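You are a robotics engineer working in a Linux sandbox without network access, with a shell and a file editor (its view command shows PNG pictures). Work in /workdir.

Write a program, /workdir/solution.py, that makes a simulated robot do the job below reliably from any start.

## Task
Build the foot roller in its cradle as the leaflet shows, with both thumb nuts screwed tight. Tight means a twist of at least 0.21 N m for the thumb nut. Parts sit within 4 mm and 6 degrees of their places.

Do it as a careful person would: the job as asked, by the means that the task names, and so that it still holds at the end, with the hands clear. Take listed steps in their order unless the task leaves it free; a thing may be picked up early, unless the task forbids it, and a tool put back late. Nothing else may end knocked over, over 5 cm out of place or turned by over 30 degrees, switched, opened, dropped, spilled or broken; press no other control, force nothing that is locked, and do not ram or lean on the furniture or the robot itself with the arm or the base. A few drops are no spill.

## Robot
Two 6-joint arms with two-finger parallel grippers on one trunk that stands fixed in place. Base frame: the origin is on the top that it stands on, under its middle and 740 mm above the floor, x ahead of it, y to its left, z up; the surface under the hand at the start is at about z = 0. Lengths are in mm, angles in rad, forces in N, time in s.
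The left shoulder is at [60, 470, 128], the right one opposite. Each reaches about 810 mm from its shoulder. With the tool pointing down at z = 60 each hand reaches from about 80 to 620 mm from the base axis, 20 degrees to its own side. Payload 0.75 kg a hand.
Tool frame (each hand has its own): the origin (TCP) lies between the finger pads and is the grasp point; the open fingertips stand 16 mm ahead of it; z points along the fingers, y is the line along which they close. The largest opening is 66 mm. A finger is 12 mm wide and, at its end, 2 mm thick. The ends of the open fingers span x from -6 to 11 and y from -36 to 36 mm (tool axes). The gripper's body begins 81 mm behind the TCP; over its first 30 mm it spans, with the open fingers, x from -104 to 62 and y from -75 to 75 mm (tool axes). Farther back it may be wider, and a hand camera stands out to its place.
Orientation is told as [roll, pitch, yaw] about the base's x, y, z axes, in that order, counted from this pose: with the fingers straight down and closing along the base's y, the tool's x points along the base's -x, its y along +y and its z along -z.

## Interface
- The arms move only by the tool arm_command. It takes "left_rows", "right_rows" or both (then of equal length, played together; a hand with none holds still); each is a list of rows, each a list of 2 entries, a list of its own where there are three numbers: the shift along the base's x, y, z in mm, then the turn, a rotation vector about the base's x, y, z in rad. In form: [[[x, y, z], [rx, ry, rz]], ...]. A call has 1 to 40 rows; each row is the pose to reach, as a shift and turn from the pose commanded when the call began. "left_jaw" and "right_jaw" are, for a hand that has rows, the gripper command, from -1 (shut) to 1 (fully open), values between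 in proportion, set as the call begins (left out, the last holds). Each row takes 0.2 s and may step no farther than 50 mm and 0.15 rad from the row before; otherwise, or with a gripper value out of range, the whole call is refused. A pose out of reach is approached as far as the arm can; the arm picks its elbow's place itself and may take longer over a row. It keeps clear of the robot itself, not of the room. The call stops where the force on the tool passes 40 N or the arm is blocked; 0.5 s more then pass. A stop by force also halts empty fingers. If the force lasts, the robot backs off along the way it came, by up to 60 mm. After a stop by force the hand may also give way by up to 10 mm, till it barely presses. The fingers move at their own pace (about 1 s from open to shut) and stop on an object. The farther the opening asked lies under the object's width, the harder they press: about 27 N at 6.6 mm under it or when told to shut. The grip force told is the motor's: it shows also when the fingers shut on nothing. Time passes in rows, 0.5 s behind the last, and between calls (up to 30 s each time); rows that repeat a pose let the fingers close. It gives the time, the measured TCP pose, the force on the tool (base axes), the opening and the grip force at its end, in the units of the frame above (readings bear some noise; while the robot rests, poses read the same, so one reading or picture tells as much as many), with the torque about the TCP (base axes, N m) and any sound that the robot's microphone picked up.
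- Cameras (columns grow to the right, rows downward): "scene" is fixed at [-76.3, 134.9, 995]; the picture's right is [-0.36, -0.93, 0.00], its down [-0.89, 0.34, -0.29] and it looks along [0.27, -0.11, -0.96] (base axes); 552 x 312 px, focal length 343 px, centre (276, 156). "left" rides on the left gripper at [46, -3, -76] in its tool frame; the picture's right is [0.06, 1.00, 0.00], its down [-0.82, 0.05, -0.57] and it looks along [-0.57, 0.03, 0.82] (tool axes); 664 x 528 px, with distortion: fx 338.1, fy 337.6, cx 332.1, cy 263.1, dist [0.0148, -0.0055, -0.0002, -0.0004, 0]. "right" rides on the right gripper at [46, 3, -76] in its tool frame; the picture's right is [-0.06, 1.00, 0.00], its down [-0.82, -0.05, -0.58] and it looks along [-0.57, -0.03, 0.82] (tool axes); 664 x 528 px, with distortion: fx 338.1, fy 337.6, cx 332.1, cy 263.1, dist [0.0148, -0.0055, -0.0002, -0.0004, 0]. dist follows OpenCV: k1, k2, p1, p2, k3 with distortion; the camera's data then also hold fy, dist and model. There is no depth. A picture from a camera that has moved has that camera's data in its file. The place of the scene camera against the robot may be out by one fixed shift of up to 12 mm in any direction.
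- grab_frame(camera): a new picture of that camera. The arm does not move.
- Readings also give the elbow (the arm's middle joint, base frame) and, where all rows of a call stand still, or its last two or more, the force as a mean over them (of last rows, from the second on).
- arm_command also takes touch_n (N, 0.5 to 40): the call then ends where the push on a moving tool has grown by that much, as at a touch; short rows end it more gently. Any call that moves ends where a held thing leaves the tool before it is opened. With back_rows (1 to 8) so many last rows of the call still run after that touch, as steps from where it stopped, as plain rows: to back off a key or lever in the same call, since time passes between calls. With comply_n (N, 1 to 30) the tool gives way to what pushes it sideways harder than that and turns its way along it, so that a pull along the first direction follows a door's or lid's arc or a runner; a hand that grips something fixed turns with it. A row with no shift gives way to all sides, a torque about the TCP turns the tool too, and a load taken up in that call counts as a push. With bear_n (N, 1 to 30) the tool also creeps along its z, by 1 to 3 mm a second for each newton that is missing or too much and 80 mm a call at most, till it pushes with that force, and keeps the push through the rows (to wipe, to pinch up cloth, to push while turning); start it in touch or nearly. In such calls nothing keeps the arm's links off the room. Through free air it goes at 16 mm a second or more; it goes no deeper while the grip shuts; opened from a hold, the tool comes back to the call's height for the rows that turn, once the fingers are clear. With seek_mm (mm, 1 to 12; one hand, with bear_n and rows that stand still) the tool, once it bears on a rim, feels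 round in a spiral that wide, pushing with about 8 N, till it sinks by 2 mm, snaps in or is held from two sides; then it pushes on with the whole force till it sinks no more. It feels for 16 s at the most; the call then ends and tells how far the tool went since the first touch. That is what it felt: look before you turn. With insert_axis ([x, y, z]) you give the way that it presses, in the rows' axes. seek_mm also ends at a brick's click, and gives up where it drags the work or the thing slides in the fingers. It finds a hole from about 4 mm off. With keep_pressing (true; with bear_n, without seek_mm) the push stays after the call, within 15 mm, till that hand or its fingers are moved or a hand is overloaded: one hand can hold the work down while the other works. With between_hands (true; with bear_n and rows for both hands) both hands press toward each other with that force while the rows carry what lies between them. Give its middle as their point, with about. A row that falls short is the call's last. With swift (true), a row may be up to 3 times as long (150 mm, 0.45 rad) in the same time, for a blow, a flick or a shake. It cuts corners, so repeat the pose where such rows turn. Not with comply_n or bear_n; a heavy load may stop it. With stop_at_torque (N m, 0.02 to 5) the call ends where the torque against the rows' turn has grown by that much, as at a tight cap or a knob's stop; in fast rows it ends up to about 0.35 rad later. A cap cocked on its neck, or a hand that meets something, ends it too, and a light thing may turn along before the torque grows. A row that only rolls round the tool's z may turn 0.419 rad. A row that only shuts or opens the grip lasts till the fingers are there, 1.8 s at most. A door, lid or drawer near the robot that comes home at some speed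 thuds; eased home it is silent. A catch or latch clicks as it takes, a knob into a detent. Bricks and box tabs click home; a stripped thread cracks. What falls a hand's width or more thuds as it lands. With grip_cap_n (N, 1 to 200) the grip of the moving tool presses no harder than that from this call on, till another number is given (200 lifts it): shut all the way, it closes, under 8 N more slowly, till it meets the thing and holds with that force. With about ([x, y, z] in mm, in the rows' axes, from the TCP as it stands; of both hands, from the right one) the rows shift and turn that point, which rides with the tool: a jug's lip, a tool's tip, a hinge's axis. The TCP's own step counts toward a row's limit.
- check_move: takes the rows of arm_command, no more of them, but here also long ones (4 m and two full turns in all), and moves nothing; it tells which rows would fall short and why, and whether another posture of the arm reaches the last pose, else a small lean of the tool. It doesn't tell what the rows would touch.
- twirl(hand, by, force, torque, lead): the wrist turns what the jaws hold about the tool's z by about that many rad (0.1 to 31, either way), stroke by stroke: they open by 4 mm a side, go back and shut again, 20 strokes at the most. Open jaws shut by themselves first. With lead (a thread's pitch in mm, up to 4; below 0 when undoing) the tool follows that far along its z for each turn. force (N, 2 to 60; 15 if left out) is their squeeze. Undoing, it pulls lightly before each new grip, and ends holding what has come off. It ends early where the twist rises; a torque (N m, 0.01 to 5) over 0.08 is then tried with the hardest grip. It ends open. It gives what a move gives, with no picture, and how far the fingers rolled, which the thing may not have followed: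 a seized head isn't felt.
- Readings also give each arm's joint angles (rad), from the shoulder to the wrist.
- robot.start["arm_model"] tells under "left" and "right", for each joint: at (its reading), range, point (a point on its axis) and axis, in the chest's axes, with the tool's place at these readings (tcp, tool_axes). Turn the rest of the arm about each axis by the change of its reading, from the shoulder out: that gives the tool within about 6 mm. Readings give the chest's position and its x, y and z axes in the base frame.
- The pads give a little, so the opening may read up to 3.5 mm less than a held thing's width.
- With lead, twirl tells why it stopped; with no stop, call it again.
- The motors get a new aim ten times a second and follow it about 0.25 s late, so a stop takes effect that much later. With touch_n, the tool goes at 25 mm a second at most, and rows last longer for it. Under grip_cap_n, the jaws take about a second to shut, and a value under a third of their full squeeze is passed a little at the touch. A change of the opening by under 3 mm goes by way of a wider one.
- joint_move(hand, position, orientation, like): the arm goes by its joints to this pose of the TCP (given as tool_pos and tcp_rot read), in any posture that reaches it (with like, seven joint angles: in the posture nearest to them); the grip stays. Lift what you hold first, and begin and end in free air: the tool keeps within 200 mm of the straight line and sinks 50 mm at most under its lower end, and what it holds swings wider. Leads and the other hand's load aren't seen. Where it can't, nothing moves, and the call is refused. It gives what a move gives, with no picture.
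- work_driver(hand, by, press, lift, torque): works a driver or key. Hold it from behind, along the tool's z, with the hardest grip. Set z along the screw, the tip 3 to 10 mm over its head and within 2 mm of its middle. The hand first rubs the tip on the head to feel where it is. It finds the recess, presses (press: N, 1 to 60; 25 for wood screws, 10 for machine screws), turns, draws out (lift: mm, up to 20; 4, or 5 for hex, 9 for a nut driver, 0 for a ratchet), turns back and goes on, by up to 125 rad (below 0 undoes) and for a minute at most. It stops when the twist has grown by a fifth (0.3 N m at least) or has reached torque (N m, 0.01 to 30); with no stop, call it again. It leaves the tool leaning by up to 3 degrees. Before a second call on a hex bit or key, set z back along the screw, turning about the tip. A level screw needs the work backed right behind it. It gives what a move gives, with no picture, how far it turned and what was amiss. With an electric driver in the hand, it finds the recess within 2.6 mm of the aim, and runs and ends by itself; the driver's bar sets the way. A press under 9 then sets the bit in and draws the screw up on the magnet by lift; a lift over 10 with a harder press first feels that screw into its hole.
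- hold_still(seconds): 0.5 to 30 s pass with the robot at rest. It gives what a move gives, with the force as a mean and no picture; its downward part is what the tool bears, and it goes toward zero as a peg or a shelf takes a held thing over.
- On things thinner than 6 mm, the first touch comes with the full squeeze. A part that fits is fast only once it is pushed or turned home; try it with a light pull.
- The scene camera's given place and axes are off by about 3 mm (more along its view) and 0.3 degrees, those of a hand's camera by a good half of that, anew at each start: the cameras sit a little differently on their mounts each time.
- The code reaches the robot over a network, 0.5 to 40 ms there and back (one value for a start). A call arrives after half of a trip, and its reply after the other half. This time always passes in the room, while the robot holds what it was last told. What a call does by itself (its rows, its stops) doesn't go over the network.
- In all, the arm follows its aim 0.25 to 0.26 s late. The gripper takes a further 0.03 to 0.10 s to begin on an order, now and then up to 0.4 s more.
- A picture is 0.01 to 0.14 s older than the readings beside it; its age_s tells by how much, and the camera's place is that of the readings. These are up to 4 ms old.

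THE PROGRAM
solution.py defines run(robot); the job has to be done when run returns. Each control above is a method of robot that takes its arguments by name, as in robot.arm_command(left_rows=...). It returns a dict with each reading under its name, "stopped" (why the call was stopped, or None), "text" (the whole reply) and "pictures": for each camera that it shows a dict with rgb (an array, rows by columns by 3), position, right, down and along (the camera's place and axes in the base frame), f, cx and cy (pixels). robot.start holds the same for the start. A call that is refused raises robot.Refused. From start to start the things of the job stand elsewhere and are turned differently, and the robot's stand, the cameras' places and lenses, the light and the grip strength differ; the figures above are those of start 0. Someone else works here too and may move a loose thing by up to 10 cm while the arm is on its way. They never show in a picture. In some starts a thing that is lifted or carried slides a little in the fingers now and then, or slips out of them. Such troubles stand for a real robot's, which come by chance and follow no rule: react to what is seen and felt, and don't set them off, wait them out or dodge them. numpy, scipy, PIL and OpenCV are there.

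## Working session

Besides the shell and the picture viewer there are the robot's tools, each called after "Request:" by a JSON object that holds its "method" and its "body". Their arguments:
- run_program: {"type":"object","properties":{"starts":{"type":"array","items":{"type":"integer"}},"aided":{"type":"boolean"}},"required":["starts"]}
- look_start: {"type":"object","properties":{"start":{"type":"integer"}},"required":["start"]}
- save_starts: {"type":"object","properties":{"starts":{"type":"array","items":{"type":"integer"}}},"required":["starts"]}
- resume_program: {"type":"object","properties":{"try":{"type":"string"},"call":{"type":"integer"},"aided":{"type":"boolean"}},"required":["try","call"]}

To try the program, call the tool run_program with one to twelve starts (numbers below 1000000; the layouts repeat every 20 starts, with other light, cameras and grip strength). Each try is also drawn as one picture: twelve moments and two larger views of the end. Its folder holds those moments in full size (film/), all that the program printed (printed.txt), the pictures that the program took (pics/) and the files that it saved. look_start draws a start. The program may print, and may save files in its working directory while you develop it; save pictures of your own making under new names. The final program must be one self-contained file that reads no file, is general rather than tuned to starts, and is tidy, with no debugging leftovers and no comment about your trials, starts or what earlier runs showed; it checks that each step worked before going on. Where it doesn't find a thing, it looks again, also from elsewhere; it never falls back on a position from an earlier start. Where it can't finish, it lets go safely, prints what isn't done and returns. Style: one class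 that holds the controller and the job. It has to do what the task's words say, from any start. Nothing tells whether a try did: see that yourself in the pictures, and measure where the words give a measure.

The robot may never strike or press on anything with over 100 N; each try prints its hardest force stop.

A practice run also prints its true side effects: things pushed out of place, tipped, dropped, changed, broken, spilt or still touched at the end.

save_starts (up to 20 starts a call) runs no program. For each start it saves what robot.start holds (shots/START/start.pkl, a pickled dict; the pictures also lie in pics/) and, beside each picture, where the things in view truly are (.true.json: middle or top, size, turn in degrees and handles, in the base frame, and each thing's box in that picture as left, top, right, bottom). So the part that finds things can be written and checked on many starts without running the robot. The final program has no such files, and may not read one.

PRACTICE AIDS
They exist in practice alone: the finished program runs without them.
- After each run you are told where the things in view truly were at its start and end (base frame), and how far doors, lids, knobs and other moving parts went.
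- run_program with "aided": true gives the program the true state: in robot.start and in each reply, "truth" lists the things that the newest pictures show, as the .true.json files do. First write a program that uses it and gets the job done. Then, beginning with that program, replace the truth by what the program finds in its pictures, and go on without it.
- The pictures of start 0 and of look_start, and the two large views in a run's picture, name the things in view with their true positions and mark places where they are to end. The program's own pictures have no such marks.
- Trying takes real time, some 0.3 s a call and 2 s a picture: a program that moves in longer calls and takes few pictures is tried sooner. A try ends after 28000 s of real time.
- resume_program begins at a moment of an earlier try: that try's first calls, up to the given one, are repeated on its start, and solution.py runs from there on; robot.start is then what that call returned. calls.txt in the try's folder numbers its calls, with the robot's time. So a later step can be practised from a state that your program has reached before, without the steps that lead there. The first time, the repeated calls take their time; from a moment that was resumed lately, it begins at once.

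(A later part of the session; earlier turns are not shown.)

```bash
cd /workdir && cat dev/src/a_base.py dev/src/b_vision.py
```

```text
"""Builds the foot roller in its cradle: axles, rollers, beads, upper cheek, thumb nuts.

The frame in the cradle serves as a calibration target: fitting its outline in the hand
pictures tells how far each arm's joints and camera lie from their readings.  Every part is
found in pictures, looked at again before it is gripped, measured in the fingers, steered over
its place, felt into it, and checked in a picture afterwards.  Lengths are in mm, angles in rad;
poses are 4 x 4 matrices in the base frame.
"""
from types import SimpleNamespace

import cv2
import numpy as np
from numpy.linalg import inv, norm
from scipy.optimize import least_squares
from scipy.spatial.transform import Rotation

from devlog import LOG, TRUTH, SHOW, CHECKPOINT #DEV
# ---- The robot

HANDS = ("left", "right")
OTHER = {"left": "right", "right": "left"}
SIDE = {"left": 1, "right": -1}
UP = np.array([0.0, 0.0, 1.0])
FINGERS_DOWN = np.diag([-1.0, 1.0, -1.0])
UPPER_ARM, ELBOW_KINK, FOREARM, HAND_LENGTH = 305.85, 0.19595, 300.0, 199.8
WRIST_SPAN = (150.0, 594.0)     # usable distance from shoulder to wrist
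FULL_OPENING = 66.0
FINGERTIP = 16.0
TRAIL = np.array([3.5, 11.0, 6.0, 1.0, 1.5, 4.0]) / 1000    # a joint stops this far behind its aim
ROLL_RANGE = 2.9

# ---- The kit

CRADLE_HALF, CRADLE_TOP = (134.4, 39.4), 11.3
CHEEK_HALF, CHEEK_THICK = (100.0, 24.0), 14.0
DECK = 26.0                     # top of the lower cheek
PITCH, HOLE_RADIUS = 46.0, 4.27
POST_AT, POST_RADIUS, POST_TOP = 83.4, 7.9, 125.5
STUD_RADIUS, STUD_TOP, STUD_HOLE_RADIUS = 2.8, 148.2, 3.5
AXLE_LENGTH, TENON = 125.0, 13.0
AXLE_TOP = DECK + AXLE_LENGTH - TENON
HOLDER_HALF, HOLDER_TOP, HOLDER_PITCH, HOLDER_FLOOR = (75.0, 30.0), 36.0, 45.0, 6.0
LEAFLET_WIDTH, LEAFLET_HEIGHT, LEAFLET_LEAN = 420.0, 265.0, 134.0
SIDE_WALL, BACK_WALL = 595.0, 425.0     # from the cradle, which is screwed to the bench
TIGHT, TIGHTEN_TO = 0.21, 0.31           # a thumb nut's twist in N m: the least, and the aim

# Colours as (log red/green, log green/blue, log green), counted from the table's.
COLOUR = {
    "cradle": (0.31, 0.25, 0.0), "cheek": (0.68, 0.22, -0.6), "post": (0.75, 0.40, -1.1),
    "stud": (0.36, 1.1, -0.3), "axle": (0.37, 0.34, -0.4), "holder": (0.40, 0.29, -0.3),
    "roller": (0.47, 0.45, -0.1), "bead": (0.64, 0.05, -1.0), "nut": (0.45, 0.42, -0.1),
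    "paper": (0.15, 0.05, 0.55),
}
COLOUR_WEIGHT = np.array([1.0, 0.6, 0.2], np.float32)

# Turned parts as convex profiles of (radius, height), from the foot up.
PROFILE = {
    "roller": [[(16, 0), (18.4, 2.6), (18.4, 46.6), (16, 49.2)]],
    "bead": [[(13.5, 0), (17.6, 4), (17.6, 28.8), (13.5, 32.8)]],
    "nut": [[(10.5, 0), (10.5, 7)], [(13, 7), (15, 9), (15, 18.5), (14.2, 20.3), (12.5, 21)]],
    "axle": [[(2.3, 0), (4, 3.5), (4, TENON)],
             [(5.4, TENON), (6, TENON + 0.6), (6, AXLE_LENGTH - TENON - 0.6),
              (5.4, AXLE_LENGTH - TENON)],
             [(4, AXLE_LENGTH - TENON), (4, AXLE_LENGTH - 3.5), (2.3, AXLE_LENGTH)]],
    "post": [[(POST_RADIUS, DECK), (POST_RADIUS, POST_TOP)]],
    "stud": [[(STUD_RADIUS, POST_TOP), (STUD_RADIUS, STUD_TOP - 1), (2.0, STUD_TOP)]],
}
HEIGHT = {kind: pieces[-1][-1][1] for kind, pieces in PROFILE.items()} | {"cheek": CHEEK_THICK}
FOOT = {kind: pieces[0][0][1] for kind, pieces in PROFILE.items()}
RADIUS = {"roller": 18.5, "bead": 18.5, "nut": 15.0, "axle": 6.0, "cheek": CHEEK_HALF[1]}
BORES = {"roller": [(0, 6.75), (HEIGHT["roller"], 6.75)],       # their mouths as (height, radius)
         "bead": [(0, 6.75), (HEIGHT["bead"], 6.75)], "nut": [(0, 3.0)]}
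KINDS = ("axle", "roller", "bead", "cheek", "nut")

# The leaflet's steps: each part and the place of its foot, in the frame's axes.
STEPS = ([("axle", (k * PITCH, 0, DECK - TENON)) for k in (-1, 0, 1)]
         + [("roller", (k * PITCH, 0, DECK + level * HEIGHT["roller"]))
            for level in (0, 1) for k in (-1, 1)]
         + [("bead", (0, 0, DECK + level * HEIGHT["bead"])) for level in (0, 1, 2)]
         + [("cheek", (0, 0, POST_TOP))]
         + [("nut", (k * POST_AT, 0, POST_TOP + CHEEK_THICK)) for k in (-1, 1)])

# How each part is gripped: a point between the pads (tool frame) and its height on the part.
GRIP = {"axle": ((2.3, 0, 8), 90.0), "roller": ((2.3, 0, 8), 38.0), "bead": ((2.3, 0, 8), 21.0),
        "cheek": ((2.3, 0, 12), 7.0), "nut": ((1.0, 0, 8), 14.5)}

# Where a part's foot must find its way onto a peg or into a hole: (height, miss that it forgives).
GATES = {"axle": [(DECK, 1.6)], "roller": [(AXLE_TOP, 3.5), (AXLE_TOP - TENON, 1.3)],
         "bead": [(AXLE_TOP, 3.5), (AXLE_TOP - TENON, 1.3)],
         "cheek": [(STUD_TOP, 1.1), (AXLE_TOP - 2, 1.6)], "nut": [(STUD_TOP, 1.1)]}

# From how far beyond and above its first gate the held part's place is looked at.
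LOOKOUT = {"axle": (0, 16), "roller": (28, 22), "bead": (28, 22), "cheek": (0, 16), "nut": (28, 14)}

# How far the hand may lean from a gripped part's axis: to fit it, and to move it on the table.
LEANS = (0.0, 0.08, 0.16, -0.1, 0.24, 0.32, -0.2, 0.4, -0.3)
TABLE_LEANS = LEANS + (-0.45, 0.55, -0.6, 0.7, -0.75)

# Where the left hand looks from (x, y, z, yaw, lean); the right one mirrors it.
SURVEY = [(250, 260, 280, -0.5, -0.15), (300, 330, 280, 0.1, 0.0), (200, 300, 290, -1.5, -0.2),
          (170, 290, 290, 0.0, -0.15)]
WIDER_SURVEY = [(390, 420, 270, -0.4, 0.0), (110, 260, 290, -2.2, -0.1),
                (270, 300, 290, 1.3, -0.1), (300, 420, 280, -1.4, 0.0), (210, 130, 270, 0.0, -0.1),
                (300, 170, 270, -2.6, 0.0)]
PARKED = (310, 410, 250, -0.5, 0.0)

# How a hand looks at a point: (turn from the arm's own direction, height, lean).
FRAME_VIEWS = [(0.0, 230, 0.0), (1.1, 215, 0.0), (2.0, 200, 0.0), (0.9, 195, 0.25),
               (0.2, 195, 0.4), (-0.6, 200, 0.1)]
CHECK_VIEWS = [(1.1, 210, 0.25), (1.1, 215, 0.0), (0.2, 210, 0.4), (1.8, 215, 0.1)]
SEARCH_VIEWS = [(0.0, 240, 0.0), (1.6, 230, 0.05), (-1.4, 230, 0.05)]
CLOSE_VIEWS = [(0.0, 130, 0.2), (1.5, 130, 0.2), (-1.3, 130, 0.2)]


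# ---- Poses

def unit(v):
    return v / (norm(v, axis=-1, keepdims=True) + 1e-12)


def rot(vector):
    return cv2.Rodrigues(np.asarray(vector, float))[0]


def pose(position=(0, 0, 0), axes=np.eye(3)):
    T = np.eye(4)
    T[:3, :3], T[:3, 3] = axes, position
    return T


def flat_pose(x, y, yaw=0.0, z=0.0):
    return pose((x, y, z), rot((0, 0, yaw)))


def apply(T, points):
    return np.asarray(points, float) @ T[:3, :3].T + T[:3, 3]


def shifted(T, shift):
    return pose(T[:3, 3] + shift, T[:3, :3])


def nudged(T, step, pivot=None):
    """T shifted by step[:3] and turned by step[3:] about the pivot (its own origin if None)."""
    pivot = T[:3, 3] if pivot is None else pivot
    turn = rot(step[3:])
    return pose(pivot + step[:3] + turn @ (T[:3, 3] - pivot), turn @ T[:3, :3])


def gap(A, B):
    """The step that nudges A onto B."""
    return np.r_[B[:3, 3] - A[:3, 3], Rotation.from_matrix(B[:3, :3] @ A[:3, :3].T).as_rotvec()]


def paced(corners, step):
    """Poses along the lines between corner poses, at most step apart and closer at both ends."""
    ways = [gap(a, b) for a, b in zip(corners, corners[1:])]
    ends = np.cumsum([0] + [max(norm(way[:3]) / step, norm(way[3:]) / 0.135, 1e-6) for way in ways])
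    count = int(ends[-1] + 1.6)
    speeds = np.minimum(1, 0.4 + 0.4 * np.minimum(np.arange(count), np.arange(count)[::-1]))
    speeds = np.insert(speeds, count // 2, 1.0) if speeds.sum() < ends[-1] else speeds
    stops = np.interp(np.cumsum(speeds) * ends[-1] / speeds.sum(), ends, np.arange(len(ends)))
    legs = np.minimum(stops.astype(int), len(ways) - 1)
    return [nudged(corners[leg], (stop - leg) * ways[leg]) for leg, stop in zip(legs, stops)]


def wrap(angle, period=2 * np.pi):
    return (angle + period / 2) % period - period / 2


def heading(v):
    return np.arctan2(v[1], v[0])


def tilt(T):
    return np.arccos(np.clip(T[2, 2], -1, 1))


def lies(T):
    """Whether a part with this pose lies on its side."""
    return abs(T[2, 2]) < 0.5


def tool_axes(yaw, lean=0.0):
    """Fingers down, the camera looking along yaw, the fingertips swung that way by lean."""
    return rot((0, 0, yaw)) @ rot((0, -lean, 0)) @ FINGERS_DOWN


# ---- Arm kinematics (joints: waist, shoulder, elbow, forearm roll, wrist bend, hand roll)

def link_poses(shoulder, q):
    T, links = pose(shoulder), []
    for turn, length in (((0, 0, q[0]), 0), ((0, q[1] + ELBOW_KINK, 0), 0),
                         ((0, q[2] - ELBOW_KINK, 0), UPPER_ARM), ((0, 0, q[3]), FOREARM),
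                         ((0, q[4], 0), 0), ((0, 0, q[5]), HAND_LENGTH)):
        T = T @ pose((0, 0, length), rot(turn))
        links.append(T)
    return links


def forward(shoulder, q):
    return link_poses(shoulder, q)[-1]


def jacobian(shoulder, q, point):
    """How a point that rides with the tool moves with each joint."""
    return np.array([np.cross(T[:3, axis], point - T[:3, 3])
                     for T, axis in zip(link_poses(shoulder, q), (2, 1, 1, 2, 1, 2))]).T


def stretch(shoulder, T):
    return norm(T[:3, 3] - HAND_LENGTH * T[:3, 2] - shoulder)


def inverse(shoulder, T):
    """Joint angles for a tool pose, with the elbow up and the wrist bent down."""
    wrist = T[:3, 3] - HAND_LENGTH * T[:3, 2] - shoulder
    cosine = (wrist @ wrist - UPPER_ARM ** 2 - FOREARM ** 2) / (2 * UPPER_ARM * FOREARM)
    bend = np.arccos(np.clip(cosine, -1, 1))
    upper = (np.arctan2(norm(wrist[:2]), wrist[2])
             - np.arctan2(FOREARM * np.sin(bend), UPPER_ARM + FOREARM * np.cos(bend)))
    R = (rot((0, 0, heading(wrist))) @ rot((0, upper + bend, 0))).T @ T[:3, :3]
    return np.array([heading(wrist), upper - ELBOW_KINK, bend + ELBOW_KINK, heading(R[:, 2]),
                     tilt(R), np.arctan2(R[2, 1], -R[2, 0])])


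def sag(q):
    """How far the arm's own weight pulls the joints past their aim."""
    fore = np.sin(q[1] + q[2])
    return np.array([0, 0.016 * np.sin(q[1] + ELBOW_KINK) + 0.010 * fore, 0.008 * fore, 0, 0, 0])


# ---- Feeling for a hole

def next_try(misses, catch):
    """Where to aim, from where the hole was seen, after landing beside it at these places."""
    span = np.arange(-6, 6.01, 0.25)
    x, y = np.meshgrid(span, span)
    chance = (1 + x * x + y * y) ** -2.5
    for miss in misses:
        chance *= 1 - 0.85 * np.exp(-(np.hypot(x - miss[0], y - miss[1]) / catch) ** 4)
    chance = cv2.GaussianBlur(chance, (0, 0), 2.5)
    at = np.unravel_index(chance.argmax(), chance.shape)
    return np.array([x[at], y[at], 0])


# ---- Pictures

def project(view, camera, points):
    local = (np.asarray(points, float) - camera[:3, 3]) @ camera[:3, :3]
    depth = np.maximum(local[..., 2], 1.0)
    x, y = local[..., 0] / depth, local[..., 1] / depth
    k1, k2, p1, p2, k3 = view.dist
    r2 = np.minimum(x * x + y * y, 2.0)
    gain = 1 + r2 * (k1 + r2 * (k2 + r2 * k3))
    bent = np.stack([x * gain + 2 * p1 * x * y + p2 * (r2 + 2 * x * x),
                     y * gain + 2 * p2 * x * y + p1 * (r2 + 2 * y * y)], -1)
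    return np.clip(bent * view.focal + view.centre, -30000, 30000)


def sample(image, pixels):
    """The image at sub-pixel places of any array shape; zero outside it."""
    flat = np.asarray(pixels, np.float32).reshape(-1, 2)
    grid = np.vstack([flat, np.zeros((256 - len(flat) % 256, 2), np.float32)]).reshape(-1, 256, 2)
    values = cv2.remap(image, grid, None, cv2.INTER_LINEAR).reshape((-1,) + image.shape[2:])
    return values[:len(flat)].reshape(np.shape(pixels)[:-1] + image.shape[2:])


def blank(mask, view, camera, points, margin=0):
    """Clears the picture of the points' convex hull from a mask."""
    depth = (points - camera[:3, 3]) @ camera[:3, 2] - 8
    front, back = depth > 0, depth <= 0
    if not front.any():
        return
    share = depth[front, None] / (depth[front, None] - depth[back])
    cuts = points[front, None] + share[..., None] * (points[back] - points[front, None])
    points = np.concatenate([points[front], cuts.reshape(-1, 3)])
    hull = cv2.convexHull(project(view, camera, points).round().astype(np.int32))
    cv2.fillConvexPoly(mask, hull, 0)
    if margin:
        cv2.polylines(mask, [hull], True, 0, 2 * margin)


def finger_hulls(opening):
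    """Convex pieces of both fingers, in the tool frame."""
    blade = ([(x, y, 15.5) for x in (-3, 7.5) for y in (0, 2)]
             + [(x, y, -30) for x in (-16.5, 21.5) for y in (1.5, 17)]
             + [(x, y, -50) for x in (-23, 28) for y in (2, 20)])
    root = [(x, y, z) for x, z in ((-23, -50), (28, -50), (31, -58), (28, -66), (-23, -66))
            for y in (2, 21)]
    return [(np.array(piece) + (0, opening / 2, 0)) * (1, side, 1)
            for piece in (blade, root) for side in (1, -1)]


def make_view(picture, tool=None, opening=None):
    """A picture with its camera, the mask of what the fingers leave free, and its colours."""
    rgb = np.asarray(picture["rgb"], np.float32)
    axes = np.array([picture["right"], picture["down"], picture["along"]]).T
    view = SimpleNamespace(
        focal=np.array([picture["f"], picture.get("fy", picture["f"])]),
        centre=np.array([picture["cx"], picture["cy"]]), dist=picture.get("dist", np.zeros(5)),
        camera=pose(picture["position"], Rotation.from_matrix(axes).as_matrix()),
        light=(rgb / 255) ** 2.2, free=np.ones(rgb.shape[:2], np.float32))
    if tool is not None:
        for hull in finger_hulls(opening):
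            blank(view.free, view, view.camera, apply(tool, hull), margin=7)
    log = np.log(cv2.GaussianBlur(rgb, (0, 0), 0.8) + 4)
    colour = np.dstack([log[..., 0] - log[..., 1], log[..., 1] - log[..., 2], log[..., 1]])
    lit = colour[(view.free > 0) & (rgb[..., 1] >= min(40, np.median(rgb[..., 1])))][::7]
    warmth = lit[:, 0] - 0.35 * lit[:, 1]
    view.colour = colour - np.median(lit[warmth <= np.percentile(warmth, 15)], 0)
    return view


def unlikeness(colours, colour):
    return norm((colours - np.asarray(colour, np.float32)) * COLOUR_WEIGHT, axis=-1)


def likeness(view, name, width=0.17):
    """From 1 where the picture has that colour to -1 where it has not."""
    return np.clip(3 * (1 - unlikeness(view.colour, COLOUR[name]) / width), -1, 1)


# ---- Finding things in top-down maps

MAP_STEP = 3.0
MAP_X, MAP_Y = np.meshgrid(np.arange(-200, 800, MAP_STEP), np.arange(-680, 680, MAP_STEP))


def top_down(view, image, height):
    points = np.dstack([MAP_X, MAP_Y, np.full(MAP_X.shape, height)])
    return sample(image, project(view, view.camera, points))


def best_matches(maps, pattern, size, yaws=(0.0,), count=1, apart=25.0):
    """The flat poses at which pattern(x, y), one layer a map, fits best, as (score, pose)."""
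    span = np.arange(-round(size / MAP_STEP), round(size / MAP_STEP) + 1) * MAP_STEP
    x, y = np.meshgrid(span, span)
    best, best_yaw = np.full(MAP_X.shape, -9, np.float32), np.zeros(MAP_X.shape)
    for yaw in yaws:
        layers = np.float32(pattern(x * np.cos(yaw) + y * np.sin(yaw),
                                    y * np.cos(yaw) - x * np.sin(yaw)))
        score = sum(cv2.filter2D(m, -1, layer, borderType=cv2.BORDER_CONSTANT)
                    for m, layer in zip(maps, layers)) / abs(layers).sum()
        best_yaw[score > best] = yaw
        best = np.maximum(best, score)
    found = []
    for _ in range(count):
        at = np.unravel_index(best.argmax(), best.shape)
        found.append((float(best[at]), flat_pose(MAP_X[at], MAP_Y[at], best_yaw[at])))
        best[np.hypot(MAP_X - MAP_X[at], MAP_Y - MAP_Y[at]) < apart] = -9
    return found


def in_box(x, y, half, grow=0.0):
    return 1.0 * ((abs(x) < half[0] + grow) & (abs(y) < half[1] + grow))


def slab_pattern(half):
    return lambda x, y: [2 * in_box(x, y, half) - in_box(x, y, half, 16)]


def patch_pattern(half):
    def pattern(x, y):
        inside, around = in_box(x, y, half), in_box(x, y, half, 18) - in_box(x, y, half, 6)
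        return [inside / inside.sum() - around / around.sum()]
    return pattern


def frame_pattern(x, y):
    cheek, cradle = in_box(x, y, CHEEK_HALF), in_box(x, y, CRADLE_HALF)
    return [2 * cheek - cradle, 1.5 * cradle - 1.5 * cheek - 0.5 * in_box(x, y, CRADLE_HALF, 16)]


def disc_pattern(kind):
    def pattern(x, y):
        r = np.hypot(x, y)
        middle = 1.0 if kind == "nut" else -2.0
        return [np.select([r < 5.5, r < 8, r < RADIUS[kind] - 2, r < RADIUS[kind] + 2, r < 27],
                          [middle, max(middle, 0), 1, 0, -0.5])]
    return pattern


def leaflet_pattern(x, y):
    """The sheet's foot: paper behind the line x = 0, none in front of it or beside it."""
    return [2 * in_box(x - 20, y, (20, LEAFLET_WIDTH / 2))
            - in_box(x, y, (40, LEAFLET_WIDTH / 2 + 30))]


# ---- Outlines: arrays of edge points, each (place, tangent, outward direction, colour inside)

def edge_points(places, tangents, outward, name):
    return np.stack(np.broadcast_arrays(places, tangents, outward, COLOUR[name]), 1).astype(float)


def line_edge(a, b, outward, name, step=5.0):
    a, b = np.asarray(a, float), np.asarray(b, float)
    count = max(1, int(norm(b - a) / step))
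    share = (np.arange(count)[:, None] + 0.5) / count
    return edge_points(a + share * (b - a), unit(b - a), outward, name)


def spokes(count):
    angles = np.arange(count) * 2 * np.pi / count
    return np.c_[np.cos(angles), np.sin(angles), 0 * angles]


def hole_edge(centre, radius, name, count=14):
    out = spokes(count)
    return edge_points(centre + radius * out, np.cross(UP, out), -out, name)


def behind(eye, places, rod):
    """Which places a rod (end, end, radius) hides from the eye."""
    a, b, radius = rod
    axis, start, ray = unit(b - a), eye - a, places - eye
    rise = ray @ axis + 1e-9
    ends = np.sort([-(start @ axis) / rise, (norm(b - a) - start @ axis) / rise], 0)
    first, last = np.maximum(ends[0], 0), np.minimum(ends[1], 1)
    start, ray = start - (start @ axis) * axis, ray - rise[:, None] * axis
    nearest = np.clip(-(ray @ start) / ((ray * ray).sum(1) + 1e-9), first, last)
    return (last > first) & (norm(start + nearest[:, None] * ray, axis=1) < radius)


def unhidden(eye, edges, rods):
    for rod in rods:
        edges = edges[~behind(eye, edges[:, 0], rod)]
    return edges


def turned_outline(eye, kind):
    """The silhouette of a turned part that stands on the origin."""
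    pieces, edges = PROFILE[kind], []
    rods = [(UP * (p[0][1] + 0.3), UP * (p[-1][1] - 0.3), max(p)[0] + 0.3) for p in pieces]
    for index, piece in enumerate(pieces):
        corners = np.array([(0, piece[0][1])] + piece + [(0, piece[-1][1])])
        normals = unit(np.diff(corners, axis=0))[:, ::-1] * (1, -1)
        out, own = spokes(int(12 + 2 * max(piece)[0])), []
        for (r, z), below, above in zip(piece, normals, normals[1:]):
            sight = np.c_[out @ eye - r, np.full(len(out), eye[2] - z)]
            rim = out[(sight @ below) * (sight @ above) < 0]
            between = below + above
            own.append(edge_points(r * rim + z * UP, np.cross(UP, rim),
                                   between[0] * rim + between[1] * UP, kind))
        for (r, low), (r_above, high) in zip(piece, piece[1:]):
            if r == r_above and norm(eye[:2]) > r + 8:
                for side in (1, -1):
                    angle = heading(eye) + side * np.arccos(r / norm(eye[:2]))
                    flank = np.array([np.cos(angle), np.sin(angle), 0])
                    own.append(line_edge(r * flank + low * UP, r * flank + high * UP, flank, kind,
                                         step=1.5 + (high - low) / 35))
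        edges.append(unhidden(eye, np.concatenate(own), rods[:index] + rods[index + 1:]))
    edges += [hole_edge(z * UP, radius, kind, int(4.8 * radius)) for z, radius in BORES.get(kind, ())
              if (eye[2] - z) * (1 if z else -1) > 0.25 * norm(eye[:2])]
    return np.concatenate(edges)


def slab_outline(eye, half, top, name, foot=0.0, step=6.0):
    """The silhouette of a box on the origin: its far top edges and its near foot edges."""
    edges = []
    for across in (0, 1):
        out, along = np.eye(3)[across], np.eye(3)[1 - across] * (half[1 - across] - 4)
        for side in (1, -1):
            height = foot if side * eye[across] > half[across] else top
            if height is not None:
                middle = side * half[across] * out + height * UP
                edges.append(line_edge(middle - along, middle + along, side * out, name, step))
    return np.concatenate(edges)


def moved_outline(outline, eye, shift):
    edges = outline(eye - shift)
    edges[:, 0] += shift
    return edges


def cheek_outline(eye):
    holes = [hole_edge((k * PITCH, 0, CHEEK_THICK), HOLE_RADIUS, "cheek", 20) for k in (-1, 0, 1)]
    holes += [hole_edge((k * POST_AT, 0, CHEEK_THICK), STUD_HOLE_RADIUS, "cheek") for k in (-1, 1)]
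    half = np.array(CHEEK_HALF) - 0.3
    return np.concatenate(holes + [slab_outline(eye, half, CHEEK_THICK - 0.6, "cheek", 0.6, 4.0)])


def part_outline(kind):
    return cheek_outline if kind == "cheek" else lambda eye: turned_outline(eye, kind)


def stocked_axle_outline(eye):
    edges = turned_outline(eye, "axle")
    return edges[edges[:, 0, 2] > HOLDER_TOP - HOLDER_FLOOR]


def holder_outline(eye):
    return slab_outline(eye, HOLDER_HALF, HOLDER_TOP, "holder", HOLDER_TOP)


def leaflet_outline(_):
    side = np.array([0, LEAFLET_WIDTH / 2, 0])
    slope = np.array([LEAFLET_LEAN, 0, LEAFLET_HEIGHT]) / 2
    return np.concatenate([line_edge(-side, side, -unit(slope), "paper", 12)]
                          + [line_edge(end, end + slope, unit(end), "paper")
                             for end in (-side, side)])


def part_rods(kind, T, margin=1.0):
    """Rods that stand for a part as something that hides others."""
    if kind == "cheek":
        x, z = CHEEK_HALF[0] + margin, CHEEK_THICK / 2
        return [(apply(T, (-x, y, z)), apply(T, (x, y, z)), z + 1 + margin)
                for y in (-18, -9, 0, 9, 18)]
    return [(apply(T, piece[0][1] * UP), apply(T, piece[-1][1] * UP), max(piece)[0] + margin)
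            for piece in PROFILE[kind]]


def frame_outline(eye, built=()):
    """The frame in its cradle, with the parts (kind, place) that are built onto it."""
    edges = [slab_outline(eye, CRADLE_HALF, CRADLE_TOP, "cradle", None),
             slab_outline(eye, np.array(CHEEK_HALF) - 0.1, DECK - 0.7, "cheek", None)]
    edges += [hole_edge((k * PITCH, 0, DECK), HOLE_RADIUS, "cheek") for k in (-1, 0, 1)]
    parts = [(kind, np.array([k * POST_AT, 0, 0])) for kind in ("post", "stud") for k in (-1, 1)]
    parts += built
    rods = [part_rods(kind, pose(place)) for kind, place in parts]
    edges = [unhidden(eye, np.concatenate(edges), sum(rods, []))]
    for index, (kind, place) in enumerate(parts):
        own = moved_outline(part_outline(kind), eye, place)
        own = own[own[:, 0, 2] > max(DECK, place[2] + FOOT.get(kind, 0)) + 1]
        edges.append(unhidden(eye, own, sum(rods[:index] + rods[index + 1:], [])))
    return np.concatenate(edges)


# ---- Fitting outlines to pictures

def find_edges(view, pixels, normals, colours, reach):
    """How far along each normal its colour ends, to a fraction of a pixel, and whether it does."""
    steps = np.arange(-reach - 3, reach + 3.01, 0.5)
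    sideways = np.array([-1.0, 0, 1])[:, None] * (normals[:, ::-1] * (1, -1))[:, None, None]
    strip = pixels[:, None, None] + steps[:, None, None] * normals[:, None, None] + sideways
    seen = sample(view.colour, strip).mean(2)
    off = np.minimum(unlikeness(seen, colours[:, None]), 0.5)
    change = np.minimum(unlikeness(seen[:, 10:-2], seen[:, 2:-10]), 0.6)
    free = sample(view.free, strip[:, :, 1]) > 0.99
    score = (0.6 * (off[:, 10:-2] - off[:, 2:-10]) + 0.4 * change) * free[:, 12:] * free[:, :-12]
    steps = steps[6:-6]
    each, best = np.arange(len(pixels)), np.argmax(score * (1 - 0.3 * (steps / reach) ** 2), 1)
    light = sample(view.light, strip[each[:, None], best[:, None] + np.arange(13)]).mean(2)
    across = unit(light[:, 10:].mean(1) - light[:, :3].mean(1))
    place = (np.arange(12) - 5.5) / 2
    slope = np.diff(np.einsum("ntc,nc->nt", light, across), axis=1) * np.exp(-place ** 2 / 18)
    slope = np.maximum(slope - 0.4 * slope.max(1, keepdims=True), 0) + 1e-12
    found = (score[each, best] > 0.035) & (abs(steps[best]) < reach)
    return steps[best] + slope @ place / slope.sum(1), found


def match_edges(view, outline, body, reach, rods):
    """The body's edge points that should show, with their normals and the edges found for them."""
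    eye = view.camera[:3, 3]
    edges = outline(apply(inv(body), eye))
    edges[:, :3] = edges[:, :3] @ body[:3, :3].T
    edges[:, 0] += body[:3, 3]
    edges = unhidden(eye, edges, rods)
    edges = edges[sample(view.free, project(view, view.camera, edges[:, 0])) > 0.99]
    places = edges[:, 0]
    pixels, ahead, outside = (project(view, view.camera, places + 0.1 * way)
                              for way in (0, edges[:, 1], edges[:, 2]))
    normals = unit(ahead - pixels)[:, ::-1] * (1, -1)
    normals *= np.sign(((outside - pixels) * normals).sum(1))[:, None]
    offsets, found = find_edges(view, pixels, normals, edges[:, 3], reach)
    return places, normals, pixels + offsets[:, None] * normals, found


def fit_outline(views, outline, guess, spread, reaches, rods=(), pivot=None, axes=np.eye(3),
                slack=1.2):
    """Fits a body's pose, guessed within the spread (along the axes, and about them at the pivot).

    Gives the pose, how many edge points lie within slack pixels of an edge, their share of those
    that should show, and the information matrix that the pictures gave.
    """
    pivot = guess[:3, 3] if pivot is None else pivot
    basis = np.kron(np.eye(2), axes)
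    prior = basis @ np.diag(1 / np.square(spread, dtype=float)) @ basis.T
    step = np.zeros(6)
    for reach in reaches:
        body = nudged(guess, step, pivot)
        matches = [match_edges(view, outline, body, reach, rods) for view in views]
        found = np.concatenate([match[3] for match in matches])
        for scale in np.maximum(reach * np.array([0.5, 0.3, 0.2, 0.15]), 0.4 * slack):
            change, errors, rows = nudged(guess, step, pivot) @ inv(body), [], []
            for view, (places, normals, targets, _) in zip(views, matches):
                places = apply(change, places)
                probes = places[:, None] + 0.05 * np.vstack([np.zeros(3), np.eye(3)])
                along = np.einsum("nkc,nc->nk", project(view, view.camera, probes), normals)
                slope = (along[:, 1:] - along[:, :1]) / 0.05
                errors.append(along[:, 0] - (targets * normals).sum(1))
                rows.append(np.c_[slope, np.cross(places - pivot - step[:3], slope)])
            errors, rows = np.concatenate(errors), np.concatenate(rows)
            weighted = rows.T * found / (1 + (errors / scale) ** 2) ** 1.5
            information = weighted @ rows
            step -= np.linalg.solve(information + prior, weighted @ errors + prior @ step)
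    count = int((found & (abs(errors) < slack)).sum())
    return SimpleNamespace(pose=nudged(guess, step, pivot), count=count,
                           share=count / max(len(errors), 1), information=information)
```

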